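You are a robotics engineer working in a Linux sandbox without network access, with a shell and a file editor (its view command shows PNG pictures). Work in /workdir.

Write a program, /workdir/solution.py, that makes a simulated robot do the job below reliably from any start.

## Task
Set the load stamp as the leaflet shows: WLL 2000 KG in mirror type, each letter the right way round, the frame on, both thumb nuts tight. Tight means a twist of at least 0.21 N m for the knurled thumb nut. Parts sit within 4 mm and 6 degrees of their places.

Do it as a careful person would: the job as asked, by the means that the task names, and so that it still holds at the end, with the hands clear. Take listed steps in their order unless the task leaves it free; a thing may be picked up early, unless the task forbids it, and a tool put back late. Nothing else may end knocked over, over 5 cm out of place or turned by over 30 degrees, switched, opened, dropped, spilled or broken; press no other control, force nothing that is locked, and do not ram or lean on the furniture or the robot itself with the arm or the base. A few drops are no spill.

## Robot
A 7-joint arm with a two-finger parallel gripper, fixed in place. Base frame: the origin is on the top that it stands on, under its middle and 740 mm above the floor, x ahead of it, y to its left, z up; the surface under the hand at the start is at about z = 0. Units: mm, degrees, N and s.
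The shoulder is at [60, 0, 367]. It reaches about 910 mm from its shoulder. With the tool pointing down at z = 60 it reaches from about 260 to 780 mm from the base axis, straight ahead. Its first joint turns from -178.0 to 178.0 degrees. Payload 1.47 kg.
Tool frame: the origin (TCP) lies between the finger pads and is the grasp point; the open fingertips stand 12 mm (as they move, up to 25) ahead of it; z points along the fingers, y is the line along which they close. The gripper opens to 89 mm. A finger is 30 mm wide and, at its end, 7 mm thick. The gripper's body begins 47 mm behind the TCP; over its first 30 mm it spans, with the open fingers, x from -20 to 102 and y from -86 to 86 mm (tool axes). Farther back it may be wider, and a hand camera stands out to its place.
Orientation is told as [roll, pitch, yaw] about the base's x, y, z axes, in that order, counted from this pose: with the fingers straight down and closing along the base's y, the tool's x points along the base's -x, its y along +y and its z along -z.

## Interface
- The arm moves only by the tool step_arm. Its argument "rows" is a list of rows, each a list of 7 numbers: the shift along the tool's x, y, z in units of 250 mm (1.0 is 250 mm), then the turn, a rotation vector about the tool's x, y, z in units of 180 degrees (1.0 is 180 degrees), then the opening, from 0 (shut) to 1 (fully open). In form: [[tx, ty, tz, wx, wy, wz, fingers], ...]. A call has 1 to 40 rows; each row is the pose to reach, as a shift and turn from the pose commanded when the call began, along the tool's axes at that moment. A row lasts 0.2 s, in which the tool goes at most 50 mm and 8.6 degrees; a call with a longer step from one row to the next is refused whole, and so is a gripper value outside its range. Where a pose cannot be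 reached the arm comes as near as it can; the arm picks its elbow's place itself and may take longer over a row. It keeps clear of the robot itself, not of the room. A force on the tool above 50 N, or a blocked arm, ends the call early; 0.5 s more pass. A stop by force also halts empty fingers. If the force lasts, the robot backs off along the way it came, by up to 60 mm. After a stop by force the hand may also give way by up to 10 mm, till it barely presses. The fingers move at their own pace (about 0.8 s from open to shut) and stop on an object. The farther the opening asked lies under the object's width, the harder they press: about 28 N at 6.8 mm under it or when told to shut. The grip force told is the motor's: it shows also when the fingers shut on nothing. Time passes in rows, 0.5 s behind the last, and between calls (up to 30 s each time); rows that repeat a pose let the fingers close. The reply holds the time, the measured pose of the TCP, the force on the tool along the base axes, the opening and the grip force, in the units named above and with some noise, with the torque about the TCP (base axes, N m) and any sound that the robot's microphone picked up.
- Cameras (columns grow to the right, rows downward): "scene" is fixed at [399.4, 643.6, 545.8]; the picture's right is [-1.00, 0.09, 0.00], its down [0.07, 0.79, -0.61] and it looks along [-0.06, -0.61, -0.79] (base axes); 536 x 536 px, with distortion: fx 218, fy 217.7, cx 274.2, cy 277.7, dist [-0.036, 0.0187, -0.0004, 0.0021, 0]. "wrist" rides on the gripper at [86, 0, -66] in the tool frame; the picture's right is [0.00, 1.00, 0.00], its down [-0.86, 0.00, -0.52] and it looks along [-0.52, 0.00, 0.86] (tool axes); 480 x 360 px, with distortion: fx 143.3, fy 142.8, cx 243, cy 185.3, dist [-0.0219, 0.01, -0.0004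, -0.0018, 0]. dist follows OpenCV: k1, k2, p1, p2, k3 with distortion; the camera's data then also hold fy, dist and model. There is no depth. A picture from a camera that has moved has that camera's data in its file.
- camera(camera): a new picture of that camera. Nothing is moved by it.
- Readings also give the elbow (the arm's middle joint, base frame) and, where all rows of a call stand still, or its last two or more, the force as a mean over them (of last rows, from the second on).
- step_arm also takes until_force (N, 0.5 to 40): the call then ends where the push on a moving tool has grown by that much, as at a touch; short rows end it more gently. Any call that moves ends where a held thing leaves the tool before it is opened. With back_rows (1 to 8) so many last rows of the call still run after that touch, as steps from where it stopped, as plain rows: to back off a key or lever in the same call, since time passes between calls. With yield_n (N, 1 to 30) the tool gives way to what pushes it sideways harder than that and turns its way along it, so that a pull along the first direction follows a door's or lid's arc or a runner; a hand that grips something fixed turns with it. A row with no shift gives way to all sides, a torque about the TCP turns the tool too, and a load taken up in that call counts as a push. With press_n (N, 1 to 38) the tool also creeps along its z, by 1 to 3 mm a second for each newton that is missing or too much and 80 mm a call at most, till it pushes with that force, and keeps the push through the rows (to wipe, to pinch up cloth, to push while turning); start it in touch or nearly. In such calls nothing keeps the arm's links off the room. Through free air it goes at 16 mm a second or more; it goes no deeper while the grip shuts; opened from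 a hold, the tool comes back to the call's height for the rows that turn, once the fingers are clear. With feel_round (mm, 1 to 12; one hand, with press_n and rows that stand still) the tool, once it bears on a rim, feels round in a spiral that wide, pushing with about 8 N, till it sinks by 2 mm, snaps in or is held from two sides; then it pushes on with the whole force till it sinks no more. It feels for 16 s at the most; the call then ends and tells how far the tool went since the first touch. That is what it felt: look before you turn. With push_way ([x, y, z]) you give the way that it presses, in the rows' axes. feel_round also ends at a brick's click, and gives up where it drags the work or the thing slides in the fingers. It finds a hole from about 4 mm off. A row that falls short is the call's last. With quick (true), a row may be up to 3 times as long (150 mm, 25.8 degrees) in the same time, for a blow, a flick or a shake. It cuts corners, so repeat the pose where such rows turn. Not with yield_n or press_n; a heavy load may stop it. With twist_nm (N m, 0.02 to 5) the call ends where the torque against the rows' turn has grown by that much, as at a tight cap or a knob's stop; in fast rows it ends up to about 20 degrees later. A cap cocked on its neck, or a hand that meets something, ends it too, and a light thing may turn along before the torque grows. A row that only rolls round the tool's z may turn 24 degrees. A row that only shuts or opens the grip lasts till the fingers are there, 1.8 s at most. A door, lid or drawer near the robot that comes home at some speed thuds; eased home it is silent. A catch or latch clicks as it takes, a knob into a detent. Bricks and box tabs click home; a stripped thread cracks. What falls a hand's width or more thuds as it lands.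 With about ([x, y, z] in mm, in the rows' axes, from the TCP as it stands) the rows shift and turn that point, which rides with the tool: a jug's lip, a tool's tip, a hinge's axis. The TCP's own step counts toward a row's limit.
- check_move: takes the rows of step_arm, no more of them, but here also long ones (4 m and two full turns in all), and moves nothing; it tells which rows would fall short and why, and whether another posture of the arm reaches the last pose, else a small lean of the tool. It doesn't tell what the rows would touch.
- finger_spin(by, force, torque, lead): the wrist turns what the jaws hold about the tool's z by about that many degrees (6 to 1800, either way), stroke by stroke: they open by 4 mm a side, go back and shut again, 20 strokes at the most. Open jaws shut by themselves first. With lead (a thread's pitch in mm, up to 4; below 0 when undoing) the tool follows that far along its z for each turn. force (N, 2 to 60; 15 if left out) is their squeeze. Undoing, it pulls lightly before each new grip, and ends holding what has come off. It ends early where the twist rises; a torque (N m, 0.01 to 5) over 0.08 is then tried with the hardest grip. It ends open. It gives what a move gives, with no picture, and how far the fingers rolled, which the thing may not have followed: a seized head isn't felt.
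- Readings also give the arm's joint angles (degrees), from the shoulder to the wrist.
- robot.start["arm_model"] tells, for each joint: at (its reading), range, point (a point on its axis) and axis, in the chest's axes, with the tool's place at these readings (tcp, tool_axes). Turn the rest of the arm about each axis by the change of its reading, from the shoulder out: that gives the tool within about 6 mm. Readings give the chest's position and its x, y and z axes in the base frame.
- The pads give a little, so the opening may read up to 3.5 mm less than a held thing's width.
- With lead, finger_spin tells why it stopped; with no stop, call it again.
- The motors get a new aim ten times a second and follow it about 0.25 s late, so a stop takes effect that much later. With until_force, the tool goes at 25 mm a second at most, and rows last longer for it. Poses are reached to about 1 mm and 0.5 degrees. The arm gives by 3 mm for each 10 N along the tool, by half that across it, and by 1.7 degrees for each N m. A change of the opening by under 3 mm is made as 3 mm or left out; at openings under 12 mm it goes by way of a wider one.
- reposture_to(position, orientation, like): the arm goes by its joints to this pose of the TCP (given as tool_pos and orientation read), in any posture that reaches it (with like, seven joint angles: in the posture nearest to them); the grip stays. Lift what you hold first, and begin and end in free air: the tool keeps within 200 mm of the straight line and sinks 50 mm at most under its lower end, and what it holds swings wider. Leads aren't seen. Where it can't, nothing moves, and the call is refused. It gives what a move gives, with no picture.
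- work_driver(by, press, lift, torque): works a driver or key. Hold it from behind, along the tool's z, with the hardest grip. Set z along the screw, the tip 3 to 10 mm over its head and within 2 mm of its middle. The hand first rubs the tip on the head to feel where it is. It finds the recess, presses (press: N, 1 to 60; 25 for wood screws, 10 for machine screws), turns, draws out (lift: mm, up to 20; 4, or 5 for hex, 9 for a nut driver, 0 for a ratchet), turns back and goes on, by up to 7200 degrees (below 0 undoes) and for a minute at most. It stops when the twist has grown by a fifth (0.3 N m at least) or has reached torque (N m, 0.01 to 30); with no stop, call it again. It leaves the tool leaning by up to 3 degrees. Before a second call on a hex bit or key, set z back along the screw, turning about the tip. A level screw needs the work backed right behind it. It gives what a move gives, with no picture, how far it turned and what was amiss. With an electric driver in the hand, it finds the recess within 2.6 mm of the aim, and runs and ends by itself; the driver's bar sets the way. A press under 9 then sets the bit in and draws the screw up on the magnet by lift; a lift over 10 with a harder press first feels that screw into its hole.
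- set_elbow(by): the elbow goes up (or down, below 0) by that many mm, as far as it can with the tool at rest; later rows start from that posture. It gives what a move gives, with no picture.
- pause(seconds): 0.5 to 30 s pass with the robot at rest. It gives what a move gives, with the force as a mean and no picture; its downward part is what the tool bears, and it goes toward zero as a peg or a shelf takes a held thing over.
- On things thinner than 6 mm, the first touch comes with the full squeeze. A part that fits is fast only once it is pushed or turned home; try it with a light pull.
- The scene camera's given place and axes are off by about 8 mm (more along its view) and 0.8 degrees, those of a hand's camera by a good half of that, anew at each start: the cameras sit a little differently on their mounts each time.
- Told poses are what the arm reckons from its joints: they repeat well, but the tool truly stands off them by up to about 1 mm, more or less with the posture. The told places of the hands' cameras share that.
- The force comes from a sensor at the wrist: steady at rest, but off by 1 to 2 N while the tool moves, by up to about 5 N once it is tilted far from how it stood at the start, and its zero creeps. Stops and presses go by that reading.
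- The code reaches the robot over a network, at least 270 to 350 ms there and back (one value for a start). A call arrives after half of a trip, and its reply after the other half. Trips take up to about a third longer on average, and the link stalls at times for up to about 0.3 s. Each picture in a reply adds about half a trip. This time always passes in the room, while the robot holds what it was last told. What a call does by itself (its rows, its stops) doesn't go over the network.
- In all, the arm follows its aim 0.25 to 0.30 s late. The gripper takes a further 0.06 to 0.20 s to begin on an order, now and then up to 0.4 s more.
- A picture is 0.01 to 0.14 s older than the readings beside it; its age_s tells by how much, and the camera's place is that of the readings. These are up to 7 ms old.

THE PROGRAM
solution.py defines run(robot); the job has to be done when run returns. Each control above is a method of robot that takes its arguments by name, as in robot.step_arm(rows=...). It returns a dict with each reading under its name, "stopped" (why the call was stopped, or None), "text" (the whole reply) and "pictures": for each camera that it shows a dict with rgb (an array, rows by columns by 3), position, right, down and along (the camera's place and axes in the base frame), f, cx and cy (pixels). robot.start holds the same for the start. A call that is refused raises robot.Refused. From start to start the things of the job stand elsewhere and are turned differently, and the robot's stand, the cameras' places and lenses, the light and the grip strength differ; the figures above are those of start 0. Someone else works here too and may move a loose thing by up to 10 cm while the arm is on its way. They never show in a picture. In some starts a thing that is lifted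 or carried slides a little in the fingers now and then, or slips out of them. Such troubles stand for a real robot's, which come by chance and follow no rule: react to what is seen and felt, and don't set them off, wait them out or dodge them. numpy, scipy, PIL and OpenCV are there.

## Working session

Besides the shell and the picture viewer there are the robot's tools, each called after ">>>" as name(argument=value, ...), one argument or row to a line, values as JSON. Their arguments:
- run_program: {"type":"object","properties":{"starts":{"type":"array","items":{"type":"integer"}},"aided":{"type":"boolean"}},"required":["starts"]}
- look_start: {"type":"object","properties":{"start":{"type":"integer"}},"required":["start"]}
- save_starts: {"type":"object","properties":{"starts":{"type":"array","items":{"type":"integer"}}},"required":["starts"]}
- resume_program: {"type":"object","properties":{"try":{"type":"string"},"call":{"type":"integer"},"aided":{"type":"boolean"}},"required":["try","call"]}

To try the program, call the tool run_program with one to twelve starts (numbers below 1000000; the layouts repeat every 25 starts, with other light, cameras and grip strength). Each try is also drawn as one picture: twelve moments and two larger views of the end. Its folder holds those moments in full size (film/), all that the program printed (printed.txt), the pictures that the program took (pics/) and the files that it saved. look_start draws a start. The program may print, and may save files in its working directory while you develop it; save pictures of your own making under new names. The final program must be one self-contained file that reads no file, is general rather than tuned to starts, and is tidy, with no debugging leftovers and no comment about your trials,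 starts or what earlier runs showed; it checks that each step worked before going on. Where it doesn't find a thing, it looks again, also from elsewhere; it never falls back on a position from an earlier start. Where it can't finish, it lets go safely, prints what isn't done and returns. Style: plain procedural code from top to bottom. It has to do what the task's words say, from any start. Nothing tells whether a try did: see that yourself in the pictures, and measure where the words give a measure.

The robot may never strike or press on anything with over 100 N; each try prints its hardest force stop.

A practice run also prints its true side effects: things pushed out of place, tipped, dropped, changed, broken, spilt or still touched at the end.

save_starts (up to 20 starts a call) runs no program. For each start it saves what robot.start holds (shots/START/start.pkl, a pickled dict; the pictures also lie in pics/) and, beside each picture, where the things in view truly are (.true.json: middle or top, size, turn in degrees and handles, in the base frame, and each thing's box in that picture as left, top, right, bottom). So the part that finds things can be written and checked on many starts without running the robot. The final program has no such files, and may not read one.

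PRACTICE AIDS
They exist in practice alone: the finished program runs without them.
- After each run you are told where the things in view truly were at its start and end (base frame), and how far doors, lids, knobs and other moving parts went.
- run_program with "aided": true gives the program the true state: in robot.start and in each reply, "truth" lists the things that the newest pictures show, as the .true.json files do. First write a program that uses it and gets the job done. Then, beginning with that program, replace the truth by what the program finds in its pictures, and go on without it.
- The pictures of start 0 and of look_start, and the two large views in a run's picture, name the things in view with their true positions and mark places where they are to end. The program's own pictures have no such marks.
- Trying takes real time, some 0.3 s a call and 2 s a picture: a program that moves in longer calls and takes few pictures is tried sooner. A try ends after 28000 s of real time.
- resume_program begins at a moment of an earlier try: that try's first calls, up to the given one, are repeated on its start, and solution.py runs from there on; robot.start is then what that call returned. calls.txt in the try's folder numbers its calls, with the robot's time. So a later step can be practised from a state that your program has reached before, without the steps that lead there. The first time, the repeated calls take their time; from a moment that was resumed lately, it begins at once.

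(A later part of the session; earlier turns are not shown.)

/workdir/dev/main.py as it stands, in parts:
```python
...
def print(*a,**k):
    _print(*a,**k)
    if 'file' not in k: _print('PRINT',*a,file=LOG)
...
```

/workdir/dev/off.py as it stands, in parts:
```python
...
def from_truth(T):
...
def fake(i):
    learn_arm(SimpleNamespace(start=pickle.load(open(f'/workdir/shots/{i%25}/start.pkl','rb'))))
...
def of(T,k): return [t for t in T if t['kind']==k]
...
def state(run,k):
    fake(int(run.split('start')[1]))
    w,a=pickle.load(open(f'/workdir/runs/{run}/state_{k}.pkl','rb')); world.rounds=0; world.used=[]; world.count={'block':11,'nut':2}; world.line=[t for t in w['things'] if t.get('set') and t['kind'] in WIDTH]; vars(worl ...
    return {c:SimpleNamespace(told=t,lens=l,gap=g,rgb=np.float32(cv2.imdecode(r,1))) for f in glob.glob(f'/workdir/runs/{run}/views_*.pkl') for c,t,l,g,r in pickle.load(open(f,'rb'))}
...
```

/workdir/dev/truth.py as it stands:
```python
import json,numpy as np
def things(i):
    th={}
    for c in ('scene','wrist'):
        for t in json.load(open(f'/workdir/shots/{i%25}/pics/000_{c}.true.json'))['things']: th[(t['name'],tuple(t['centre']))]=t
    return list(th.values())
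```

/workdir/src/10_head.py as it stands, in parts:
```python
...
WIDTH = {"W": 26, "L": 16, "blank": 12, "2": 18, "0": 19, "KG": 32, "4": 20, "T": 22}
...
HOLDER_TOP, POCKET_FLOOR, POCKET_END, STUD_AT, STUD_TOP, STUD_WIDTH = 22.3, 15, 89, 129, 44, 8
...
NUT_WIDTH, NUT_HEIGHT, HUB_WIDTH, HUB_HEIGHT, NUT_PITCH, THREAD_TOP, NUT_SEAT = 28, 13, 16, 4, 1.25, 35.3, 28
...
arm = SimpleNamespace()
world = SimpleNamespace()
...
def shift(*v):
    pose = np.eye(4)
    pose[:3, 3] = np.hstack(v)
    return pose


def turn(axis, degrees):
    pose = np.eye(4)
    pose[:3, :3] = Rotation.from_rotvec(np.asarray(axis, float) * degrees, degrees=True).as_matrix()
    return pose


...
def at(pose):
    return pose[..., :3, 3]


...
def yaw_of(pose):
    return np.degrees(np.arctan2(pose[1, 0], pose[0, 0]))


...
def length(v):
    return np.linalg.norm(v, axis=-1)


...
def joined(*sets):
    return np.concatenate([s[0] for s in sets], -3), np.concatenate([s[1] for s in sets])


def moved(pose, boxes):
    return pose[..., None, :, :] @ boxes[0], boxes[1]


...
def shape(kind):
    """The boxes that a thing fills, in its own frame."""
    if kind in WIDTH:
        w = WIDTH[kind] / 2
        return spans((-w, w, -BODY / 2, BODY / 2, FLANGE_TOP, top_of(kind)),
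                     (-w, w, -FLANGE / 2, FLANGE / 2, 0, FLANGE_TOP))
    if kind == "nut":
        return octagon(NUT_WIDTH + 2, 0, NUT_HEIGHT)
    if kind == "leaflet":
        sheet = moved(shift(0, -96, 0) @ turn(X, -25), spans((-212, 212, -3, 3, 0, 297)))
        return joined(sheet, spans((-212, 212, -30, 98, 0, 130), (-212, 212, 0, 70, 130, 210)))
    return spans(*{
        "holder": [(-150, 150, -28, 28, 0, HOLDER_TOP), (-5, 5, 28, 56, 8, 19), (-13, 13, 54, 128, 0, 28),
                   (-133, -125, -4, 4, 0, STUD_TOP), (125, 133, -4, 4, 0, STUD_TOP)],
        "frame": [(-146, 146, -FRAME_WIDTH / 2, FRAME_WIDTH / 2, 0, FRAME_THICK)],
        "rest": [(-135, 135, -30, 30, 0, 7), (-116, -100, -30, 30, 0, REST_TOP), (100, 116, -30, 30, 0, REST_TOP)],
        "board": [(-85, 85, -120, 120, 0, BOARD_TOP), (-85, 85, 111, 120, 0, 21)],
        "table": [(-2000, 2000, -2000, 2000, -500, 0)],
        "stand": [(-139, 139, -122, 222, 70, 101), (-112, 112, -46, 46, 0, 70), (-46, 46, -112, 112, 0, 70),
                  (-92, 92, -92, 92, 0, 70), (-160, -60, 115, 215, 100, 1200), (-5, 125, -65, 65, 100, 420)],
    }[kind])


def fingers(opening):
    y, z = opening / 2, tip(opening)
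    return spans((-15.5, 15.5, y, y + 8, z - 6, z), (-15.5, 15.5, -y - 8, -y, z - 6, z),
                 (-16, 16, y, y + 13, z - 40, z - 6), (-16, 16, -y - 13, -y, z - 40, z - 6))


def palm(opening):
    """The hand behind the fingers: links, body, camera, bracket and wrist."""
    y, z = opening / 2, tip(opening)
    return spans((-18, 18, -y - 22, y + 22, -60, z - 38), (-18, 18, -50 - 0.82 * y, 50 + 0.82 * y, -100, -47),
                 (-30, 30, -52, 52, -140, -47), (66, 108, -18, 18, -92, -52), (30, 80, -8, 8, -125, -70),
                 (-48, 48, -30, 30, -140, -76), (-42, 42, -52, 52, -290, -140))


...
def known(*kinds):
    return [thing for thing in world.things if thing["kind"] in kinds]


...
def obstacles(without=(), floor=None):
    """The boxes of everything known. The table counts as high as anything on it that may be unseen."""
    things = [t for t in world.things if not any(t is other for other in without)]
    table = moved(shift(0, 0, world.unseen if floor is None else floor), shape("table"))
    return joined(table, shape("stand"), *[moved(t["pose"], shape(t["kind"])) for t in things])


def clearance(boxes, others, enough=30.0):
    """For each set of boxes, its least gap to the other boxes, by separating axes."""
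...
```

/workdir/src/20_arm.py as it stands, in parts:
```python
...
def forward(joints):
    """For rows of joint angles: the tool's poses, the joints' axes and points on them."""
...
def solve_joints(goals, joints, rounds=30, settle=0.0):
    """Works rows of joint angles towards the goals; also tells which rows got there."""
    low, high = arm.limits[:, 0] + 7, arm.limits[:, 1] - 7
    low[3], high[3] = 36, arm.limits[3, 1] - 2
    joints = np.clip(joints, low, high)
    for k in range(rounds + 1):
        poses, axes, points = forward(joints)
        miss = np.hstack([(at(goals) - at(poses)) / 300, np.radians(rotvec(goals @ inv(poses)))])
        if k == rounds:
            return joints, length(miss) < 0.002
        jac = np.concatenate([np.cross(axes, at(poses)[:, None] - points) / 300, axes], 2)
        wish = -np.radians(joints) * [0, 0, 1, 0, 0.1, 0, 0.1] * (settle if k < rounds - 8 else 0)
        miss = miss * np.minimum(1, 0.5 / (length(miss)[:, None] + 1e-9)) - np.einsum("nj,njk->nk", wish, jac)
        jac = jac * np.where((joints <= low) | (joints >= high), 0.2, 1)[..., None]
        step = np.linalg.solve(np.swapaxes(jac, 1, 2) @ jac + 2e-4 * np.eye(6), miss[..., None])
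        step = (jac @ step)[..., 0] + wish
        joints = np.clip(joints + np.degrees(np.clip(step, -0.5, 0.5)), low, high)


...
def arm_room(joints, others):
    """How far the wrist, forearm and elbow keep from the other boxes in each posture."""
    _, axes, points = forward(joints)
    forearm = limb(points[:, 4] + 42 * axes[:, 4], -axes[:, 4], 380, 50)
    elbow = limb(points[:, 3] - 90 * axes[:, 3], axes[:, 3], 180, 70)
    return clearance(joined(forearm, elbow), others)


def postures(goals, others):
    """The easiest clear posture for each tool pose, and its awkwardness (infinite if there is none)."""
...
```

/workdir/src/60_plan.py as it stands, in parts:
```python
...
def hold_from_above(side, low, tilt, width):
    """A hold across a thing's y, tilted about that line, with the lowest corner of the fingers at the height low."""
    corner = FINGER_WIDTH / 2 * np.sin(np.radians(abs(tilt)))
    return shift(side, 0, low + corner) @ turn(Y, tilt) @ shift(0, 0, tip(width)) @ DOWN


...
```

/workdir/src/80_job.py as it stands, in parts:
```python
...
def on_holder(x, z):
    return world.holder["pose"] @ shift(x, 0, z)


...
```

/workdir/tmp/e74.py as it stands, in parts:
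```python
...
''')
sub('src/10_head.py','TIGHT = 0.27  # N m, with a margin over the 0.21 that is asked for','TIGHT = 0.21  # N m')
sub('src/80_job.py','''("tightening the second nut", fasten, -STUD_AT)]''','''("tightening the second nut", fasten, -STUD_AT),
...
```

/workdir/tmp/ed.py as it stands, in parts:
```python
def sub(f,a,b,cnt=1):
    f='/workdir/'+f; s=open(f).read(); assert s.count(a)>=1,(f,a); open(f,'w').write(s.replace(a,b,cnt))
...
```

```bash
cd /workdir && cat src/60_plan.py dev/main.py dev/log.py dev/off.py
```

```text
# ---------------------------------------------------------------- planning grasps

def way_in(goal):
    """The poses by which the open hand comes to a grasp: above it, behind it, at it."""
    behind = goal @ shift(0, 0, -30)
    return np.array([shift(0, 0, 45) @ behind, behind, goal])


def way_up(thing, pose):
    """The poses through which a thing is lifted. The frame is levelled, and drawn out from under the robot's stand."""
    if thing is not world.frame:
        return shift(0, 0, 60) @ pose[None]
    low = flat(*at(pose)[:2], yaw_of(pose), max(52, at(pose)[2] + 25))
    outs = np.array([shift(at(turn(Z, way) @ shift(far, 0, 0))) @ low for far in range(0, 151, 15) for way in range(0, 360, 30)])
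    room = [clearance(moved(shift(0, 0, up) @ outs, shape("frame")), tall_boxes(), enough) for up, enough in ((0, 10), (30, 25))]
    out = outs[np.argmax(sum(room))]
    return np.array([shift(0, 0, 20) @ pose, low, out, shift(0, 0, 30) @ out])


def hand_room(goals, width, opening, others):
    """How far the hand keeps from the other boxes on its way to each grasp, while it shuts and as it lifts."""
    wide, shut = joined(fingers(opening), palm(opening)), joined(fingers(width), palm(width))
    stages = [*[(pose, wide) for pose in way_in(goals)], (goals @ shift(0, 0, -14), wide), (goals, shut),
              (shift(0, 0, 25) @ goals, shut), (shift(0, 0, 60) @ goals, shut)]
    room = np.full(len(goals), 12.0)
    for poses, boxes in stages:
        left = room > 0
        room[left] = np.minimum(room[left], clearance(moved(poses[left], boxes), others, 12.0))
    return room


def reach_for(goals, others, penalty=np.inf):
    """For each grasp, the arm's posture there and its awkwardness, with a penalty if the way in seems out of reach."""
    joints, costs = postures(goals, others)
    for poses in (*way_in(goals)[:2], shift(0, 0, 60) @ goals) if len(goals) else ():
        near, good = solve_joints(poses, joints, 12)
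        swing = abs(near - joints).max(1)
        costs = costs + np.where(good & (arm_room(near, others) > 8), (swing / 50) ** 2, penalty)
    return joints, costs


def easiest(goals, costs=0):
    """Which of the tool poses the arm reaches most easily from where it is, and in what posture."""
    joints, awkward = reach_for(goals, obstacles([arm.held], 0), 10)
    costs = costs + awkward + abs(joints - arm.joints).max(1) / 200
    if costs.min() == np.inf:
        raise Trouble("a place is out of reach")
    return costs.argmin(), joints[costs.argmin()]


def best_grasps(thing, holds, width, costs, groups, sink=0.0):
    """The best clear grasp of each group of holds, as dicts, the best first. The fingers may go lower by sink."""
    others, goals = moved(shift(0, 0, -sink), obstacles([thing], 0)), thing["pose"] @ holds
    openings = np.array([width + 15, width + 9])
    rooms = np.array([hand_room(goals, width, opening, others) for opening in openings])
    totals = costs + np.where(rooms > 1.5, 2 / rooms.clip(1.5, 6), np.inf) + [[0], [0.25]]
    costs, openings = totals.min(0), openings[totals.argmin(0)]
    order = np.argsort(costs)[:np.isfinite(costs).sum()]
    order = order[np.unique(groups[order], return_index=True)[1]]
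    joints, awkward = reach_for(goals[order], others)
    grasps = [{"hold": holds[k], "width": width, "opening": openings[k], "joints": posture, "cost": costs[k] + extra}
              for k, posture, extra in zip(order, joints, awkward) if extra < np.inf]
    return sorted(grasps, key=lambda grasp: grasp["cost"])


def hold_from_above(side, low, tilt, width):
    """A hold across a thing's y, tilted about that line, with the lowest corner of the fingers at the height low."""
    corner = FINGER_WIDTH / 2 * np.sin(np.radians(abs(tilt)))
    return shift(side, 0, low + corner) @ turn(Y, tilt) @ shift(0, 0, tip(width)) @ DOWN


def setting_grasp(block, place):
    """A grasp across a standing block's body from which it can be set down at the place, or None."""
    options = list(itertools.product((0, 180), (-8, -4, 0, 4), (11, 14)))
    holds = np.array([shift(side, 0, low + tip(BODY)) @ turn(Z, flip) @ DOWN for flip, side, low in options])
    costs = reach_for(place @ holds, obstacles([block], 0))[1] + [abs(side) / 10 + low / 10 for _, side, low in options]
    return next(iter(best_grasps(block, holds, BODY, costs, np.array(options)[:, 0])), None)


def nut_grasp(nut):
    """A grasp from above across the head of a nut that stands on its hub, or None."""
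    options = list(itertools.product(range(0, 360, 20), (0, -20, 20), (0, -4, 4), (2.5, 6)))
    holds = np.array([turn(Z, yaw) @ hold_from_above(side, low, tilt, NUT_WIDTH) for yaw, tilt, side, low in options])
    costs = np.array([abs(tilt) / 10 + abs(side) / 4 + low / 5 for _, tilt, side, low in options])
    return next(iter(best_grasps(nut, holds, NUT_WIDTH, costs, np.arange(len(holds)) // 6)), None)


@functools.lru_cache(None)
def any_holds(kind, where, spin=0):
    """All holds across one pair of a part's faces: the holds, their width, their weakness and their groups."""
    w, top = WIDTH.get(kind, NUT_WIDTH) / 2, top_of(kind)
    closing, along_y, width, low, high = {
        "sides": (X, turn(Z, 90), 2 * w, (0, -11, 0), (0, 11, top - 1)),
        "body": (Y, np.eye(4), BODY, (-w, 0, FLANGE_TOP), (w, 0, top - 1)),
        "ends": (Z, turn(X, 90), top, (2 - w, -9, top / 2), (w - 2, 9, top / 2)),
        "flange": (Y, np.eye(4), FLANGE, (-w, 0, 0), (w, 0, FLANGE_TOP)),
        "knurl": (Y, np.eye(4), NUT_WIDTH, (-2, 0, HUB_HEIGHT + 0.5), (2, 0, top))}[where]
    face = np.array(list(itertools.product(*[np.arange(a, b + 0.1, 2) for a, b in zip(low, high)])))
    turns = np.array([shift(np.add(low, high) / 2) @ turn(closing, angle) @ along_y @ turn(Z, flip)
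                      for angle in range(0, 360, 10) for flip in (0, 180)])
    sides, depths = (range(-12, 13, 2), (0, 1, 2.5, 5, 8)) if kind == "nut" else (range(-16, 17, 4), (-4, -2, 1, 4, 7, 10))
    slides = np.array([shift(side, 0, deep - tip(width)) for side in sides for deep in depths])
    holds, groups = (turns[:, None] @ slides).reshape(-1, 4, 4), np.repeat(np.arange(len(turns)), len(slides))
    x, _, z = np.moveaxis(apply(inv(holds), face), -1, 0)
    area = 4.0 * ((abs(x) < 14) & (z < tip(width) - 1) & (z > tip(width) - 34)).sum(1)
    good = area >= min(32, 1.6 * len(face))
    if where == "body":
        good &= clearance(moved(holds, fingers(width)), tuple(boxes[1:] for boxes in shape(kind))) > 2.5
    return turn(Z, spin) @ holds[good], width, 130 / area[good] + 0.5 * (where == "ends"), groups[good]


def askew(block, holds, width, weakness, groups, angle):
    """The same holds, turned about the upright: the fingers then take the block by two edges or turn it square."""
    middle, radians = shift(0, 0, top_of(block["kind"]) / 2), np.radians(abs(angle))
    return (middle @ turn(block["pose"][2, :3], angle) @ inv(middle) @ holds,
            width * np.cos(radians) + FLANGE * np.sin(radians), weakness + radians, groups)


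def free_spots(thing):
    """Bare places on the table within easy reach, the roomiest first, well apart and not just used."""
    ticks = np.arange(-640, 641, 20)
    points = np.array([(x, y, 0) for x, y in itertools.product(ticks + arm.points[0, 0], ticks)
                       if cv2.pointPolygonTest(world.table, (float(x), float(y)), False) > 0])
    far = length(points[:, :2] - arm.points[0, :2])
    posts = np.array([shift(point[:2], 20) for point in points])[:, None], np.array([[1, 1, 19]])
    room = clearance(posts, obstacles([thing], -500), 90.0)
    merit = room - abs(far - 460) / 4 - length(points - at(world.holder["pose"])) / 15
    merit -= sum(100 * (length(points - used) < 70) for used in world.used[-3:])
    spots = []
    for k in np.argsort(-merit):
        if room[k] > 35 and len(spots) < 6 and all(length(points[k] - spot) > 80 for spot in spots):
            spots.append(points[k])
    return spots


def let_go_at(kind, lie, spot):
    """How low a part must come over the table. A nut may have a little way left when the fingers meet the table."""
    return rested(kind, lie, spot, 5 if kind == "nut" else 0)


def place_for(thing, grasp, lie, spots):
    """Where the thing can be put down in this attitude from this grasp: (cost, pose, posture), or None."""
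    others, hold = obstacles([thing], 0), grasp["hold"]
    places, costs = [], []
    for (rank, spot), yaw in itertools.product(enumerate(spots), range(0, 360, 30)):
        places.append(let_go_at(thing["kind"], turn(Z, yaw) @ lie, spot))
        costs.append(0.15 * rank + 2 * (places[-1][:2, 2] @ unit(spot[:2] - arm.points[0, :2])) + 2 * length(lie[:2, 2]))
    places, costs = np.reshape(places, (-1, 4, 4)), np.array(costs)
    clear = np.flatnonzero(hand_room(places @ hold, grasp["width"], grasp["width"] + 12, others) > 1.5)
    joints, awkward = reach_for(places[clear] @ hold, others)
    costs = costs[clear] + awkward + abs(joints[:, 6] - grasp["joints"][6]) / 300
    return (costs.min(), places[clear][costs.argmin()], joints[costs.argmin()]) if np.isfinite(costs).any() else None


def spun(kind, attitudes):
    """The attitudes, and those that differ from them only by a turn that leaves the part's shape as it is."""
    return [attitude @ turn(Z, spin) for attitude in attitudes for spin in range(0, 360, 20 if kind == "nut" else 180)]


def nearest_lie(part):
    """The way of resting on a level top that is nearest to the part's attitude."""
    choices = spun(part["kind"], lies(part["kind"]))
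    return max(choices, key=lambda lie: lie[2, :3] @ part["pose"][2, :3] - 1e-6 * length(rotvec(lie)))


def grasps_towards(part, lie, sink, holds, width, weakness, groups):
    """The grasps among the holds that also keep the hand off the table once the part is in the given attitude."""
    ends = let_go_at(part["kind"], lie, Z) @ holds
    good = (lean_of(part["pose"] @ holds, -Z) < 76) & (lean_of(ends, -Z) < 81) & (abs(ends[:, 2, 1]) < 0.2)
    good[good] = clearance(moved(ends[good], joined(fingers(width), palm(width + 12))), shape("table")) > 1.5
    return best_grasps(part, holds[good], width, (weakness + (lean_of(ends, -Z) / 50) ** 2)[good], groups[good], sink)


def plan_shift(part):
    """A grasp and a place that bring a part nearer to standing free: (grasp, pose, posture), or None."""
    kind, spots = part["kind"], free_spots(part)
    if kind == "nut":  # it settles by itself from 20 degrees off its hub and from 10 degrees off its rim
        square = [any_holds(kind, "knurl", spin) for spin in range(0, 180, 20)]
        slope, upright, halfway = 0.2, spun(kind, [turn(Y, 20)]), spun(kind, [turn(Y, 100)])
    else:
        square = [any_holds(kind, where) for where in ("sides", "body", "ends", "flange")]
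        slope, upright, halfway = 0.5, [np.eye(4)], spun(kind, lies(kind)[1:3])
    square = [holds for holds in square if abs((part["pose"] @ holds[0][0])[2, 1]) < slope]
    skew = [askew(part, *holds, angle) for holds in square for angle in (-40, -20, 20, 40)]
    as_it_is = [nearest_lie(part)]
    stages = [(halfway if lean_of(part["pose"]) > 130 else upright, square, 0),
              (as_it_is, square, 0), (as_it_is, square, 2), (as_it_is, skew, 0)]
    for targets, choices, sink in stages:
        options = [(grasp, lie) for lie in targets for holds in choices for grasp in grasps_towards(part, lie, sink, *holds)]
        plans = []
        for grasp, lie in sorted(options, key=lambda option: option[0]["cost"]):
            place = place_for(part, grasp, lie, spots)
            plans += [(grasp["cost"] + place[0], grasp, *place[1:])] if place else []
            if len(plans) == 3:
                break
        if plans:
            return min(plans, key=lambda plan: plan[0])[1:]
    return None


def plan_drag(thing):
    """The way along which a thing is best dragged, the pose of the shut hand on its top, and the posture for that."""
    others, boxes = obstacles([thing], 0), moved(thing["pose"], shape(thing["kind"]))
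    bottoms, tops = heights(boxes)
    walls = tuple(part[heights(others)[1] > bottoms.min() + 8] for part in others)
    top, outward = shift(middle_of(thing)[:2], tops.max()), (middle_of(thing) - arm.points[0]) * [1, 1, 0]

    def merit(way):
        room = clearance(moved(np.array([shift(part * way) for part in (0.2, 0.6, 1)]), boxes), walls)
        return room.sum() - abs(length(outward + way) - 460) / 4

    way = max((45 * turn(Z, angle)[:3, 0] for angle in range(0, 360, 15)), key=merit)
    hands = np.array([top @ turn(unit(np.cross(outward, Z)), lean) @ flat(0, 0, yaw, tip(0)) @ DOWN
                      for lean in (0, 25, -25, 45, -45) for yaw in range(0, 360, 30)])
    room = np.minimum(hand_room(hands, 0, 0, others), hand_room(shift(way) @ hands, 0, 0, others))
    best, joints = easiest(hands, np.where(room > 0, 4 / room.clip(0.5) + lean_of(hands, -Z) / 10, np.inf))
    return way, hands[best], joints
RESUME=None
try: RESUME=open('/workdir/dev/resume.txt').read().split() or None
except FileNotFoundError: pass
def spy(name,show):
    f=globals()[name]
    def g(*a,**k):
        t0=time.process_time(); r=f(*a,**k); log('  ##',name,show(r,*a,**k),f'{time.process_time()-t0:.1f}s'); return r
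    globals()[name]=g
def rel(P): p=inv(world.holder['pose'])@P; return f"uvz{at(p).round(1)} yaw{yaw_of(p):.0f} lean{lean_of(p):.0f}"
def desc(t): return t and f"{t['kind']} {rel(t['pose'])} s{t.get('score',0):.0f}"
spy('inspect',lambda r,s,p,e=None:f"{s} {apply(inv(world.holder['pose']),[p])[0].round()} -> {desc(r)}")
spy('read_part',lambda r,*a:desc(r))
spy('is_there',lambda r,t:f"{desc(t)} {r}")
spy('fit_edges',lambda r,T,V,reaches,*a,**k:f"{r} {len(V)}v "+(desc(T[0]) if T and T[0]['kind']!='holder' else str(at(T[0]['pose']).round(2))+f" {yaw_of(T[0]['pose']):.2f}") if T else '')
_fit=fit_edges
def fit_edges(T,*a,**k):
    return (_fit if T and T[0]['kind'] not in (*WIDTH,'nut') else _fit.__closure__[0].cell_contents)(T,*a,**k)
_agree=agreement
def agreement(kind,poses,clues,shifts=np.zeros((1,2))):
    r=_agree(kind,poses,clues,shifts)
    if len(shifts)==289: log('  ## agreement',kind,r.max(1).round(),shifts[r[0].argmax()])
    return r
spy('plan_shift',lambda r,b:f"{desc(b)} -> "+(f"w{r[0]['width']:.0f} cost{r[0]['cost']:.1f} tilt{lean_of(b['pose']@r[0]['hold'],-Z):.0f} to {rel(r[1])} tilt{lean_of(r[1]@r[0]['hold'],-Z):.0f}" if r else 'None'))
spy('setting_grasp',lambda r,b,p:f"{desc(b)} -> "+(f"cost{r['cost']:.1f} side{at(r['hold'])[0]}" if r else 'None'))
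spy('holder_stays',lambda r:r); spy('try_travel',lambda r,*a:r) if 0 else 0; spy('feel_into',lambda r,*a:r)
spy('drag',lambda r,t:desc(t))
spy('height_over',lambda r,p:f"{r:.1f}")
spy('touch',lambda r,*a,**k:f"{r:.1f}")
_print=print
def print(*a,**k):
    _print(*a,**k)
    if 'file' not in k: _print('PRINT',*a,file=LOG)
_snap=snap; VIEWS=[]
def snap():
    v=_snap(); VIEWS.append((CALLS[0],v.told,v.lens,v.gap,cv2.imencode('.png',v.rgb.astype(np.uint8))[1]))
    if arm.held: truth(arm.held['kind']); log('   HELD',desc(arm.held))
    return v
def insist(name, step, *arguments):
    for attempt in range(10):
        world.attempt=attempt
        try:
            if attempt: let_go()
            step(*arguments); return True
        except Exception as trouble:
            print(f"Trouble in {name}: {trouble}.")
            if not isinstance(trouble,Trouble):
                import traceback; log(traceback.format_exc())
            if hasattr(world,'holder'): checkpoint(f'T{CALLS[0]}')
            if attempt>=6: return False
def run(robot):
    robot=Logged(robot); first=0
    if RESUME: restore(robot,f'/workdir/runs/{RESUME[0]}/state_{RESUME[1]}.pkl'); first=int(RESUME[-1])
    else: learn_arm(robot); world.lens_in_hand = inv(arm.pose) @ view_of(robot.start["pictures"]["wrist"]).told
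    try:
        for k,step in list(enumerate(STEPS))[first:]:
            if k: checkpoint(k)
            log('STEP',k,step[0])
            if not insist(*step): print('GAVE UP'); break
            truth(*KIND.values()) if k in (9,13) and step[0]!='toss' else truth(LINE[k-1] if 0<k<9 else 'frame' if k==10 else 'nut') if k else [log('   KNOWN',desc(t)) for t in world.things]
        else: print('DONE')
        insist('clearing',let_go)
    finally: [pickle.dump(VIEWS[k:k+60],open(f'views_{k}.pkl','wb')) for k in range(0,len(VIEWS),60)]

# ---- dev only: logging
import pickle, time
np.set_printoptions(suppress=True,precision=2,linewidth=170)
KIND={'letter w block':'W','letter l block':'L','blank block':'blank','figure two block':'2','zero block':'0','kilogram block':'KG','figure four block':'4','letter t block':'T','knurled thumb nut':'nut','clamp frame':'frame','type holder':'holder','frame rest':'rest','type board':'board','leaflet':'leaflet'}
LOG=open('log.txt','w',buffering=1); CALLS=[0]
def log(*a): print(*a,file=LOG)
class Logged:
    def __init__(s,r): s.r=r; s.truth=r.start.get('truth')
    def __getattr__(s,n):
        f=getattr(s.r,n)
        if n in('start','Refused'): return f
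        def call(**k):
            import sys
            who=[]; fr=sys._getframe(1)
            while fr and len(who)<4: who.append(fr.f_code.co_name); fr=fr.f_back
            try: r=f(**k)
            except s.r.Refused as e:
                CALLS[0]+=1; log(CALLS[0],n,'REFUSED',e); raise
            CALLS[0]+=1
            a={x:y for x,y in k.items() if x not in('rows','position','orientation','like')}
            if 'tool_pos' in r:
                H=world.holder['pose'] if hasattr(world,'holder') else np.eye(4)
                P=shift(r['tool_pos']); P[:3,:3]=Rotation.from_euler('xyz',r['orientation'],degrees=True).as_matrix(); P=inv(H)@P
                F=np.array(r.get('mean force',r['wrist_force']))@H[:3,:3]; T=np.array(r['torque'])@H[:3,:3]
                extra=[l for l in r['text'].split('\n') if l.split(':')[0] not in('t','tool_pos','orientation','wrist_force','mean force','torque','opening','grip_force','joint angles','elbow','chest position','chest axes',"joints allow a turn about the tool's z of") and l.strip()]
                log(CALLS[0],f"t{r['t']:.0f}",'<'.join(who[::1][:3]),n if n!='step_arm' else len(k['rows']),a or '','uvz',at(P).round(1),'rpy',Rotation.from_matrix(P[:3,:3]).as_euler('xyz',degrees=True).round(1),'F',F.round(1),'T',T.round(2),'op',r['opening'],'|',' / '.join(extra)[:330])
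            else: log(CALLS[0],'<'.join(who[:3]),n,a)
            if r.get('truth'): s.truth=r['truth']
            return r
        return call
def checkpoint(tag):
    pickle.dump((dict(vars(world)),{k:v for k,v in vars(arm).items() if k not in('robot','reply')}),open(f'state_{tag}.pkl','wb')); log('CHECKPOINT',tag,'call',CALLS[0])
def restore(robot,f):
    w,a=pickle.load(open(f,'rb')); world.rounds=0; world.used=[]; world.count={'block':11,'nut':2}; world.line=[t for t in w['things'] if t.get('set') and t['kind'] in WIDTH]; vars(world).update(w); arm.failed=[]; vars(arm).update(a); arm.robot=robot; note(robot.start)
def truth(*ks):
    H=world.holder['pose']
    for t in arm.robot.truth or []:
        if KIND[t['name']] in ks: log('   TRUE',KIND[t['name']],apply(inv(H),[t['centre']])[0].round(1),'yaw',round((t['yaw']-yaw_of(H)+180)%360-180),'tilt',t['tilt'],t['foot_top_z'],{k:v for k,v in t.items() if k not in('name','centre','yaw','tilt','foot_top_z','size','box')} )
_mf=measure_frame
def measure_frame(*a):
    r=_mf(*a); p=inv(world.holder['pose'])@world.frame['pose']; log('  ## frame rpy',Rotation.from_matrix(p[:3,:3]).as_euler('xyz',degrees=True).round(1),'offs',np.round(frame_offsets(),1)); truth('frame'); return r
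_insp=inspect
def inspect(s,p,e=None):
    r=_insp(s,p,e)
    if hasattr(world,'table'):
        H=world.holder['pose']
        for t in arm.robot.truth or []:
            if KIND[t['name']] not in LARGE and length(np.subtract(t['centre'],p)[:2])<25: log('   TRUE',KIND[t['name']],apply(inv(H),[t['centre']])[0].round(1),'yaw',round((t['yaw']-yaw_of(H)+180)%360-180),'tilt',t['tilt'],t['foot_top_z'], 'found mid',r and apply(inv(H),[middle_of(r)])[0].round(1))
    return r
import glob,pickle,sys,time
sys.path.insert(0,'/workdir/dev')
for f in sorted(glob.glob('/workdir/src/*.py')): exec(compile(open(f).read(),f,'exec'))
from truth import things as true_things
np.set_printoptions(suppress=True,precision=2,linewidth=170)
KIND={'letter w block':'W','letter l block':'L','blank block':'blank','figure two block':'2','zero block':'0','kilogram block':'KG','figure four block':'4','letter t block':'T','knurled thumb nut':'nut','clamp frame':'frame','type holder':'holder','frame rest':'rest','type board':'board','leaflet':'leaflet'}
def from_truth(T):
    out=[]
    for t in T:
        k=KIND[t['name']]; P=flat(*t['centre'][:2],t['yaw'],t['foot_top_z'][0])
        if k=='holder': P=P@shift(0,-49.4,0)
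        out.append(dict(kind=k,pose=P,tilt=t['tilt'],true=t))
    H=[t for t in out if t['kind']=='holder'][0]['pose']
    if not any(t['kind']=='leaflet' for t in out): out.append(dict(kind='leaflet',pose=H@shift(20,300,0),tilt=0))
    return out
def fake(i):
    learn_arm(SimpleNamespace(start=pickle.load(open(f'/workdir/shots/{i%25}/start.pkl','rb'))))
DATA={int(f.split('start')[1].split('/')[0]):f for f in sorted(glob.glob('/workdir/runs/01[234]_start*/data.pkl'))}
def save(f,im): cv2.imwrite(f,np.ascontiguousarray(np.clip(im,0,255).astype(np.uint8)[...,::-1]) if im.ndim==3 else np.clip(im,0,255).astype(np.uint8))
def load(i):
    d=pickle.load(open(DATA[i],'rb')); fake(i)
    V=[SimpleNamespace(**dict(v,rgb=np.float32(v['rgb']))) for v in d['views']]
    world.mount=np.eye(4); world.things=[]; world.unseen=0; world.views=[]
    world.lens_in_hand=inv(V[0].tool)@V[0].told
    T=from_truth(d['truth'])
    return V,T
def tiles(t,k,f='/workdir/tmp/a.png'):
    t=[np.dstack([x]*3) if x.ndim==2 else x for x in t]
    while len(t)%k: t.append(t[0]*0)
    save(f,np.vstack([np.hstack(t[r*k:r*k+k]) for r in range(len(t)//k)]))
def of(T,k): return [t for t in T if t['kind']==k]
def err(P,T,k):
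    e=min([inv(t['pose'])@P for t in of(T,k)],key=lambda e:length(at(e)[:2])); return np.r_[at(e)[:2],(yaw_of(e)+90)%180-90].round(1)
def big(i):
    V,T=load(i)
    hi=[v for v in V if v.tag=='high']; mid=[v for v in V if v.tag in('high','mid')]
    c=np.mean([eye_of(v) for v in hi],0)
    _,rgb,seen=mosaic(hi,c*[1,1,0],400,8); ch=chroma(rgb)[seen]; world.wood=np.median(ch[ch[:,1]<np.median(ch[:,1])+0.05],0)
    H,s=match_patches('holder',hi,c,500,22); F,f=match_patches('frame',hi,at(H),400,26,range(0,180,3))
    y=round(yaw_of(H))
    L,l=match_patches('leaflet',mid,at(H@shift(0,300,0)),160,0,range(y-16,y+17,2))
    B=[match_patches('board',mid,at(H@shift(u,0,0)),160,9,range(y-45,y+46,2))[0] for u in(-300,300)]
    world.things=[dict(kind='holder',pose=H),dict(kind='frame',pose=shift(0,0,21)@F),dict(kind='leaflet',pose=L)]+[dict(kind='board',pose=b) for b in B]
    return V,T
def ready(i):
    V,T=load(i); c=pickle.load(open(f'/workdir/tmp/cal{i}.pkl','rb')); world.mount,world.things,world.wood=c['mount'],c['things'],c['wood']
    for t in T: t['views']=[v for v in V if v.tag==('close',t.get('true',{}).get('name'),tuple(t.get('true',{}).get('centre',())))]
    return V,T
def state(run,k):
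    fake(int(run.split('start')[1]))
    w,a=pickle.load(open(f'/workdir/runs/{run}/state_{k}.pkl','rb')); world.rounds=0; world.used=[]; world.count={'block':11,'nut':2}; world.line=[t for t in w['things'] if t.get('set') and t['kind'] in WIDTH]; vars(world).update(w); vars(arm).update(a); arm.reply={'opening':arm.opening}
    return {c:SimpleNamespace(told=t,lens=l,gap=g,rgb=np.float32(cv2.imdecode(r,1))) for f in glob.glob(f'/workdir/runs/{run}/views_*.pkl') for c,t,l,g,r in pickle.load(open(f,'rb'))}
def rel(P): p=inv(world.holder['pose'])@P; return f"uvz{at(p).round(1)} yaw{yaw_of(p):.0f} lean{lean_of(p):.0f}"
def desc(t): return t and f"{t['kind']} {rel(t['pose'])} s{t.get('score',0):.0f}"
```

```bash
cd /workdir && cp -r src tmp/src_ctx7 && cat src/30_look.py && cat tmp/ed.py tmp/sm.sh tmp/at.sh tmp/ln.sh && ls runs | tail -30
```

```text
# ---------------------------------------------------------------- taking pictures

def view_of(shot):
    """A picture with its lens and the camera's pose as the robot tells it."""
    told = shift(shot["position"])
    told[:3, :3] = Rotation.from_matrix(np.transpose([shot["right"], shot["down"], shot["along"]])).as_matrix()
    lens = np.array([shot["f"], shot["fy"], shot["cx"], shot["cy"], *shot["dist"]])
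    return SimpleNamespace(told=told, lens=lens, rgb=np.asarray(shot["rgb"], np.float32))


def eye_of(view):
    return at(view.told @ world.mount)


def project(view, points):
    """The pixels of the points, and which of them lie in the picture and clear of the hand."""
    camera = view.told @ world.mount
    x, y, z = np.moveaxis((points - at(camera)) @ camera[:3, :3], -1, 0)
    fx, fy, cx, cy, k1, k2, p1, p2, k3 = view.lens
    x, y = x / np.maximum(z, 1), y / np.maximum(z, 1)
    r = np.minimum(x * x + y * y, 6)
    bend = 1 + r * (k1 + r * (k2 + r * k3))
    u = cx + fx * (x * bend + 2 * p1 * x * y + p2 * (r + 2 * x * x))
    v = cy + fy * (y * bend + 2 * p2 * x * y + p1 * (r + 2 * y * y))
    seen = (z > 1) & (u > 3) & (u < view.rgb.shape[1] - 4) & (v > 3)
    return np.stack([u, v], -1), seen & ((y < 0.07) | ((y < 0.45) & (abs(x) < view.gap)))


def sample(image, pixels):
    grid = np.float32(pixels).reshape(-1, pixels.shape[-2], 2)
    values = cv2.remap(image, grid, None, cv2.INTER_LINEAR, borderMode=cv2.BORDER_REPLICATE)
    return values.reshape(pixels.shape[:-1] + image.shape[2:])


def snap():
    view = view_of(arm.robot.camera(camera="wrist")["pictures"]["wrist"])
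    view.gap = (arm.reply["opening"] / 2 - 3) / 135
    return view


def look(point, eye, yaws=range(0, 360, 30)):
    """A list with a picture of the point from the eye, or from as near to it as the hand can get, if it can."""
    point, eye, others = np.array(point, float), np.array(eye, float), obstacles([arm.held])
    if hidden(point, eye, tall_boxes()):
        return []
    across = unit(np.cross(eye - arm.points[0], Z))
    poses, costs = [], []
    for far, lean, yaw in itertools.product((1, 1.25, 1.6), (0, 20, 40, -20), yaws):
        camera = turn(across, lean) @ turn(Z, yaw) @ DOWN @ world.lens_in_hand
        camera[:3, 3] = point + far * (eye - point)
        x, y, z = apply(inv(camera), [point])[0]
        if abs(x) < 1.1 * z and -0.95 * z < y < -0.1 * z:
            poses.append(camera @ inv(world.lens_in_hand))
            costs.append(6 * (far - 1) + abs(lean) / 30 + (x / z) ** 2 + 4 * (y / z + 0.5) ** 2)
    poses, costs = np.reshape(poses, (-1, 4, 4)), np.array(costs)
    clear = clearance(moved(poses, load_boxes()), others) > 10
    joints, awkward = postures(poses[clear], others)
    costs = costs[clear] + awkward + length(joints - arm.joints) / 150
    for best in np.argsort(costs)[:3]:
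        if costs[best] < np.inf and try_travel(poses[clear][best], joints[best]):
            return [snap()]
    return []


def look_down(place, spots, height, **how):
    """Pictures from a height above the table, straight down on spots that are given in the place's frame."""
    points = apply(place, [(x, y, 0) for x, y in spots])
    return [view for point in points for view in look(point, [*point[:2], height], **how)]


def look_round(point):
    """Close pictures of a point from three sides, which are others each time."""
    world.rounds += 1
    outward = np.degrees(np.arctan2(*(point - arm.points[0])[1::-1])) + 20 * (world.rounds % 3 - 1)
    parts, views = obstacles(known(*LARGE), -9), []
    for angle, out, up in ((60, 60, 115), (180, 60, 115), (300, 60, 115), (135, 115, 130), (225, 115, 130), (0, 60, 115),
                           (90, 100, 150), (270, 100, 150), (180, 140, 160), (0, 120, 150), (0, 0, 130)):
        eye = point + at(turn(Z, outward + angle) @ shift(out, 0, up))
        if len(views) < 3 and not hidden(point, eye, parts):
            views += look(point, eye)
    return views
def sub(f,a,b,cnt=1):
    f='/workdir/'+f; s=open(f).read(); assert s.count(a)>=1,(f,a); open(f,'w').write(s.replace(a,b,cnt))
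def between(f,a,b,new):
    f='/workdir/'+f; s=open(f).read(); i=s.index(a); j=s.index(b,i) if b else len(s); open(f,'w').write(s[:i]+new+s[j:])
#!/bin/bash
# sm.sh run frompattern maxlines [nth]: story of a run
n=$(grep -n "$2" /workdir/runs/$1/log.txt | sed -n "${4:-1}p" | cut -d: -f1)
tail -n +$n /workdir/runs/$1/log.txt | grep "found mid\|## inspect\|## plan_shift\|PRINT\|UPRIGHT\|grip<pick_up.*op 0.0\|## is_there.*False\|## drag" | sed 's/  */ /g; s/\[ /[/g; s/ \]/]/g; s/\. / /g; s/\.\]/]/g; s/ found mid.*//; s/ [0-9.]*s$//; s/PRINT Trouble in [^:]*:/!!/; s/## //; s/uvz//g; s/\.[0-9]//g; s/plan_shift [^>]*>/  shift/' | head -$3
#!/bin/bash
# at.sh run pattern before after [nth] [width]
n=$(grep -n "$2" /workdir/runs/$1/log.txt | sed -n "${5:-1}p" | cut -d: -f1)
/workdir/tmp/ln.sh $1 $((n-$3)) $((n+$4)) ${6:-170} | grep -v "## touch\|CHECKP\|<look\|genexpr><try" | sed 's/ | $//; s/move<//; s/ t[0-9]* / /'
#!/bin/bash
# ln.sh run fromline toline [width]
sed -n "$2,$3p" /workdir/runs/$1/log.txt | grep -v "snap<\|height_over" | sed "s/: the force on the tool.*//; s/, 'push_way[^}]*//; s/reposture_to//; s/try_travel<//; s/'until_force'/uf/; s/  */ /g; s/\[ /[/g; s/ \]/]/g; s/\. / /g; s/\.\]/]/g" | cut -c1-${4:-190}
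026_start1016
026_start1018
026_start2020
026_start2022
027_start1018
028_start1018
029_start201
029_start202
029_start203
029_start204
029_start205
029_start206
029_start207
029_start220
029_start221
029_start222
029_start223
029_start224
030_start305
030_start307
030_start308
030_start309
030_start310
030_start311
030_start312
030_start313
030_start314
030_start315
030_start316
030_start317
```

```bash
cd /workdir && grep -h "PRINT" runs/030_start314/log.txt | head -20; grep -n "PRINT\|^STEP" runs/030_start305/log.txt | tail -14; ls runs/030_start305/*.pkl runs/030_start313/state_T* runs/030_start314/state_T*
```

```text
PRINT Trouble in setting block 1 (W): the W has slipped in the fingers.
PRINT Trouble in setting block 2 (L): the L has slipped in the fingers.
PRINT Trouble in setting block 2 (L): the L has slipped in the fingers.
PRINT Trouble in setting block 8 (0): the 0 has slipped in the fingers.
PRINT Trouble in setting block 8 (0): a move ended early (None).
PRINT Trouble in setting block 8 (0): the 0 is not where it was.
PRINT Trouble in setting block 8 (0): the 0 is not where it was.
PRINT Trouble in setting block 8 (0): the 0 is not where it was.
PRINT Trouble in setting block 8 (0): the 0 is not where it was.
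PRINT Trouble in setting block 8 (0): the 0 is not where it was.
PRINT GAVE UP
733:STEP 8 setting block 8 (0)
754:PRINT Trouble in setting block 8 (0): the 4 is not where it was.
839:STEP 9 setting block 9 (KG)
851:PRINT Trouble in setting block 9 (KG): the KG has slipped in the fingers.
952:STEP 10 putting the frame on
1006:STEP 11 tightening the first nut
1019:PRINT Trouble in tightening the first nut: no clear way leads to a pose.
1056:PRINT Trouble in tightening the first nut: no clear way leads to a pose.
1093:PRINT Trouble in tightening the first nut: no clear way leads to a pose.
1130:PRINT Trouble in tightening the first nut: no clear way leads to a pose.
1170:PRINT Trouble in tightening the first nut: the fingers did not close on the nut.
1203:PRINT Trouble in tightening the first nut: no clear way leads to a pose.
1240:PRINT Trouble in tightening the first nut: no clear way leads to a pose.
1242:PRINT GAVE UP
runs/030_start305/state_1.pkl
runs/030_start305/state_10.pkl
runs/030_start305/state_11.pkl
runs/030_start305/state_2.pkl
runs/030_start305/state_3.pkl
runs/030_start305/state_4.pkl
runs/030_start305/state_5.pkl
runs/030_start305/state_6.pkl
runs/030_start305/state_7.pkl
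runs/030_start305/state_8.pkl
runs/030_start305/state_9.pkl
runs/030_start305/state_T394.pkl
runs/030_start305/state_T514.pkl
runs/030_start305/state_T574.pkl
runs/030_start305/state_T673.pkl
runs/030_start305/state_T700.pkl
runs/030_start305/state_T727.pkl
runs/030_start305/state_T754.pkl
runs/030_start305/state_T784.pkl
runs/030_start305/state_T809.pkl
runs/030_start305/state_T836.pkl
runs/030_start305/views_0.pkl
runs/030_start305/views_120.pkl
runs/030_start305/views_180.pkl
runs/030_start305/views_60.pkl
runs/030_start313/state_T385.pkl
runs/030_start313/state_T600.pkl
runs/030_start313/state_T662.pkl
runs/030_start313/state_T734.pkl
runs/030_start313/state_T735.pkl
runs/030_start313/state_T736.pkl
runs/030_start313/state_T737.pkl
runs/030_start313/state_T738.pkl
runs/030_start313/state_T739.pkl
runs/030_start313/state_T740.pkl
runs/030_start314/state_T229.pkl
runs/030_start314/state_T279.pkl
runs/030_start314/state_T311.pkl
runs/030_start314/state_T488.pkl
runs/030_start314/state_T489.pkl
runs/030_start314/state_T550.pkl
runs/030_start314/state_T571.pkl
runs/030_start314/state_T623.pkl
runs/030_start314/state_T653.pkl
runs/030_start314/state_T683.pkl
```

```bash
cd /workdir && cat > tmp/l5.py <<'E'
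exec(open('/workdir/dev/off.py').read())
state('030_start305','T673'); world.attempt=0
print(arm.limits, arm.held and arm.held['kind'], at(arm.hold))
print('holder',at(world.holder['pose']),yaw_of(world.holder['pose']), 'stud',at(on_holder(STUD_AT,0)))
hold=hold_from_above(0,HUB_HEIGHT,0,NUT_WIDTH)
others=obstacles([arm.held],0)
for up in (0,7,20,35,45,65,80):
    goals=np.array([on_holder(STUD_AT,NUT_SEAT+up)@turn(Z,yaw)@hold for yaw in range(0,360,30)])
    j,c=postures(goals,others)
    print(up,c.round(1))
    k=c.argmin(); print('   ',j[k].round(1), arm_room(j[k:k+1],others), clearance(moved(goals,joined(fingers(40),palm(40))),obstacles([arm.held,world.holder,world.frame]+known(*WIDTH),0)).round())
E
python3 tmp/l5.py; tmp/ln.sh 030_start305 1006 1022
```

```text
[[-175.  175.]
 [-116.  118.]
 [-175.  175.]
 [  -3.  181.]
 [-175.  175.]
 [ -95.  178.]
 [-175.  175.]] nut [ 0.    0.   27.55]
holder [362.81  40.69   0.  ] -134.35707475982878 stud [272.62 -51.54   0.  ]
0 [1.5 1.5 1.6 1.7 1.8 1.7 1.6 1.5 1.5 1.5 1.6 1.5]
    [  7.8  10.2  -2.2 169.7  70.7   0.4   9.3] [30.] [30. 30. 24. 25. 24. 25. 30. 30. 24. 25. 24. 30.]
7 [1.6 1.7 1.7 1.8 1.9 1.8 1.7 1.7 1.6 1.6 1.6 1.6]
    [  7.7   6.1  -5.3 173.4  51.9   0.7  -5.2] [30.] [30. 30. 30. 30. 25. 25. 30. 30. 30. 30. 30. 30.]
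20 [1.8 1.9 2.  2.1 3.  2.1 2.  1.9 4.1 4.1 1.7 1.7]
    [-13.6  -1.4   0.  178.   -0.1   3.4   0.8] [16.46] [30. 30. 30. 30. 30. 30. 30. 30. 30. 30. 30. 30.]
35 [inf inf 5.8 5.  inf 4.9 5.8 4.7 inf inf inf inf]
    [   2.1   13.3  -20.6  149.9 -165.   -18.2 -107.9] [30.] [30. 30. 30. 30. 30. 30. 30. 30. 30. 30. 30. 30.]
45 [inf inf 6.  4.8 inf 4.6 6.2 inf inf inf inf inf]
    [  41.4  -26.4  -76.9  173.7  -65.5   28.4 -167.1] [8.75] [30. 30. 30. 30. 30. 30. 30. 30. 30. 30. 30. 30.]
65 [inf inf inf 4.6 inf 4.4 inf inf inf inf inf inf]
    [  37.4  -40.6  -72.9  173.9  -66.5   42.7 -166.9] [9.17] [30. 30. 30. 30. 30. 30. 30. 30. 30. 30. 30. 30.]
80 [inf inf inf inf inf 4.3 inf inf inf inf inf inf]
    [  36.3  -49.6  -70.7  173.7  -65.9   52.  -166.8] [9.33] [30. 30. 30. 30. 30. 30. 30. 30. 30. 30. 30. 30.]
STEP 11 tightening the first nut
665 t1508 move<grip<pick_up 3 uvz [17 -107.7 91.4] rpy [15.9 12.5 -164] F [-1.5 0.1 -0.9] T [-0.07 -0.28 0.03] op 43.3 | 
666 t1509 swing_to<<genexpr><try_travel uvz [16.4 -108.3 131.5] rpy [15.8 12.5 -164] F [-1.8 0.3 -0.4] T [-0.08 -0.27 0.02] op 43.3 | 
667 t1513 swing_to<<genexpr><try_travel uvz [-182.1 157.2 142.6] rpy [-0.3 -0.1 -35.9] F [-1.2 0.5 -0.5] T [-0.07 -0.17 0] op 43.3 | 
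668 t1514 swing_to<<genexpr><try_travel uvz [-182.2 157.4 102.6] rpy [-0.2 -0.1 -36] F [-1.6 0.4 -0.5] T [-0.04 -0.23 -0.01] op 43.3 | 
 ## agreement nut [69 69] [-1 0]
 ## is_there nut uvz[-181.8 157.4 0] yaw144 lean0 s69 True 0.0s
670 t1517 move<pick_up<take_part 2 {uf: 8} uvz [-181.6 157.2 57.5] rpy [0.3 -0.2 -35.5] F [-1.3 0.2 -0.6] T [-0.02 -0.19 0] op 43.3 | 
671 t1519 move<touch<g 6 {uf: 6} uvz [-181.8 157.6 28] rpy [0.3 -0.1 -35.5] F [-1.5 0.4 -0.7] T [-0.05 -0.22 0] op 43.3 | 
 ## touch 0.5 0.0s
672 t1521 move<grip<pick_up 3 uvz [-181.7 157.4 27.9] rpy [0.2 -0.1 -35.5] F [-1.4 0.3 -0.5] T [-0.04 -0.19 0] op 28.1 | 
673 t1523 move<pick_up<take_part 3 uvz [-181.8 156.5 87.1] rpy [0.2 -0.2 -35.5] F [-1.1 0.4 -1.3] T [-0.05 -0.15 0] op 28.1 | 
PRINT Trouble in tightening the first nut: no clear way leads to a pose.
CHECKPOINT T673 call 673
674 t1524 move<grip<let_go 3 uvz [-182.4 157 87.2] rpy [0.3 -0.1 -35.5] F [-1.3 0.4 -1.1] T [-0.05 -0.22 -0.01] op 28.1 | 
675 t1526 move<rise<let_go 4 uvz [-181.7 156.5 117.5] rpy [0.2 -0.1 -35.5] F [-1.4 0.4 -1.2] T [-0.04 -0.2 0] op 28.1 | 
```

```bash
cd /workdir && cat > tmp/l5b.py <<'E'
exec(open('/workdir/dev/off.py').read())
import json
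fake(5)
for j4 in (170,175,178,179,180,180.5,181):
    P,a,p=forward(np.array([[0,0,0,j4,0,0,0.]])); print(j4,length(p[0,5]-p[0,1]).round(1),length(p[0,5]-at(P[0])).round(1),p[0,1].round(1),p[0,5].round(1))
rs=[]
for i in range(25):
    T=true_things(i) if callable(true_things) else None
    T=from_truth(T); H=of(T,'holder')[0]['pose']
    rs.append((i,sorted([round(float(length(at(H@shift(x,0,0))[:2]-[60,0]))) for x in(-129,129)])))
print(sorted(rs,key=lambda r:r[1]))
E
python3 tmp/l5b.py
```

```text
170 190.9 258.1 [ 60.   -0.1 367.1] [248.3  -0.  336.3]
175 164.9 258.1 [ 60.   -0.1 367.1] [219.6  -0.  325.7]
178 149.4 258.1 [ 60.   -0.1 367.1] [202.   -0.  320.5]
179 144.3 258.1 [ 60.   -0.1 367.1] [196.   -0.1 319. ]
180 139.1 258.1 [ 60.   -0.1 367.1] [190.   -0.1 317.6]
180.5 136.6 258.1 [ 60.   -0.1 367.1] [187.1  -0.1 316.9]
181 134.1 258.1 [ 60.   -0.1 367.1] [184.1  -0.1 316.3]
[(5, [219, 414]), (2, [260, 473]), (10, [261, 473]), (11, [262, 465]), (3, [263, 504]), (15, [278, 426]), (1, [278, 464]), (14, [278, 510]), (9, [281, 496]), (21, [289, 516]), (22, [293, 451]), (0, [298, 477]), (17, [301, 510]), (8, [308, 473]), (12, [315, 518]), (13, [318, 541]), (19, [320, 537]), (18, [332, 527]), (20, [339, 536]), (6, [343, 551]), (23, [348, 540]), (4, [348, 551]), (7, [349, 560]), (16, [351, 570]), (24, [423, 647])]
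```

```bash
cd /workdir && cat > tmp/e.py <<'E'
from ed import *
sub('src/20_arm.py',"36, arm.limits[3, 1] - 2","36, arm.limits[3, 1] - 0.5")
sub('src/10_head.py',"(-5, 125, -65, 65, 100, 420)","(-5, 125, -65, 65, 100, 300)")
E
(cd tmp && python3 e.py) && python3 tmp/l5.py | tail -14
```

```text
0 [1.5 1.5 1.6 1.7 1.8 1.7 1.6 1.5 1.5 1.5 1.6 1.5]
    [  7.8  10.2  -2.2 169.7  70.7   0.4   9.3] [30.] [30. 30. 24. 25. 24. 25. 30. 30. 24. 25. 24. 30.]
7 [1.6 1.7 1.7 1.8 1.9 1.8 1.7 1.7 1.6 1.6 1.6 1.6]
    [  7.7   6.1  -5.3 173.4  51.9   0.7  -5.2] [30.] [30. 30. 30. 30. 25. 25. 30. 30. 30. 30. 30. 30.]
20 [1.8 1.9 2.  2.1 3.  2.1 2.  1.9 4.1 4.1 1.7 1.7]
    [-13.6  -1.4   0.  178.   -0.1   3.4   0.8] [23.4] [30. 30. 30. 30. 30. 30. 30. 30. 30. 30. 30. 30.]
35 [ 1.9  1.9  2.   2.2  2.4  2.2  2.   1.9  1.9 10.8  1.8  1.8]
    [-13.6  -8.    0.  178.7   0.    9.2   0.8] [23.38] [30. 30. 30. 30. 30. 30. 30. 30. 30. 30. 30. 30.]
45 [ 1.9  2.   2.1  2.2  2.4  2.2  2.1  2.   1.9 10.9  1.8  1.9]
    [-13.6 -12.3   0.  179.    0.   13.2   0.8] [26.49] [30. 30. 30. 30. 30. 30. 30. 30. 30. 30. 30. 30.]
65 [1.9 2.  2.1 2.2 2.5 2.2 2.1 2.  1.9 8.  1.9 1.9]
    [-13.6 -20.6   0.  179.3   0.   21.3   0.8] [18.62] [30. 30. 30. 30. 30. 30. 30. 30. 30. 30. 30. 30.]
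80 [2.  2.1 2.2 inf 2.4 4.3 inf inf inf inf 7.9 2. ]
    [ -2.9 -26.8 -16.7 178.7 -16.   28.  -19.3] [10.3] [30. 30. 30. 30. 30. 30. 30. 30. 30. 30. 30. 30.]
```

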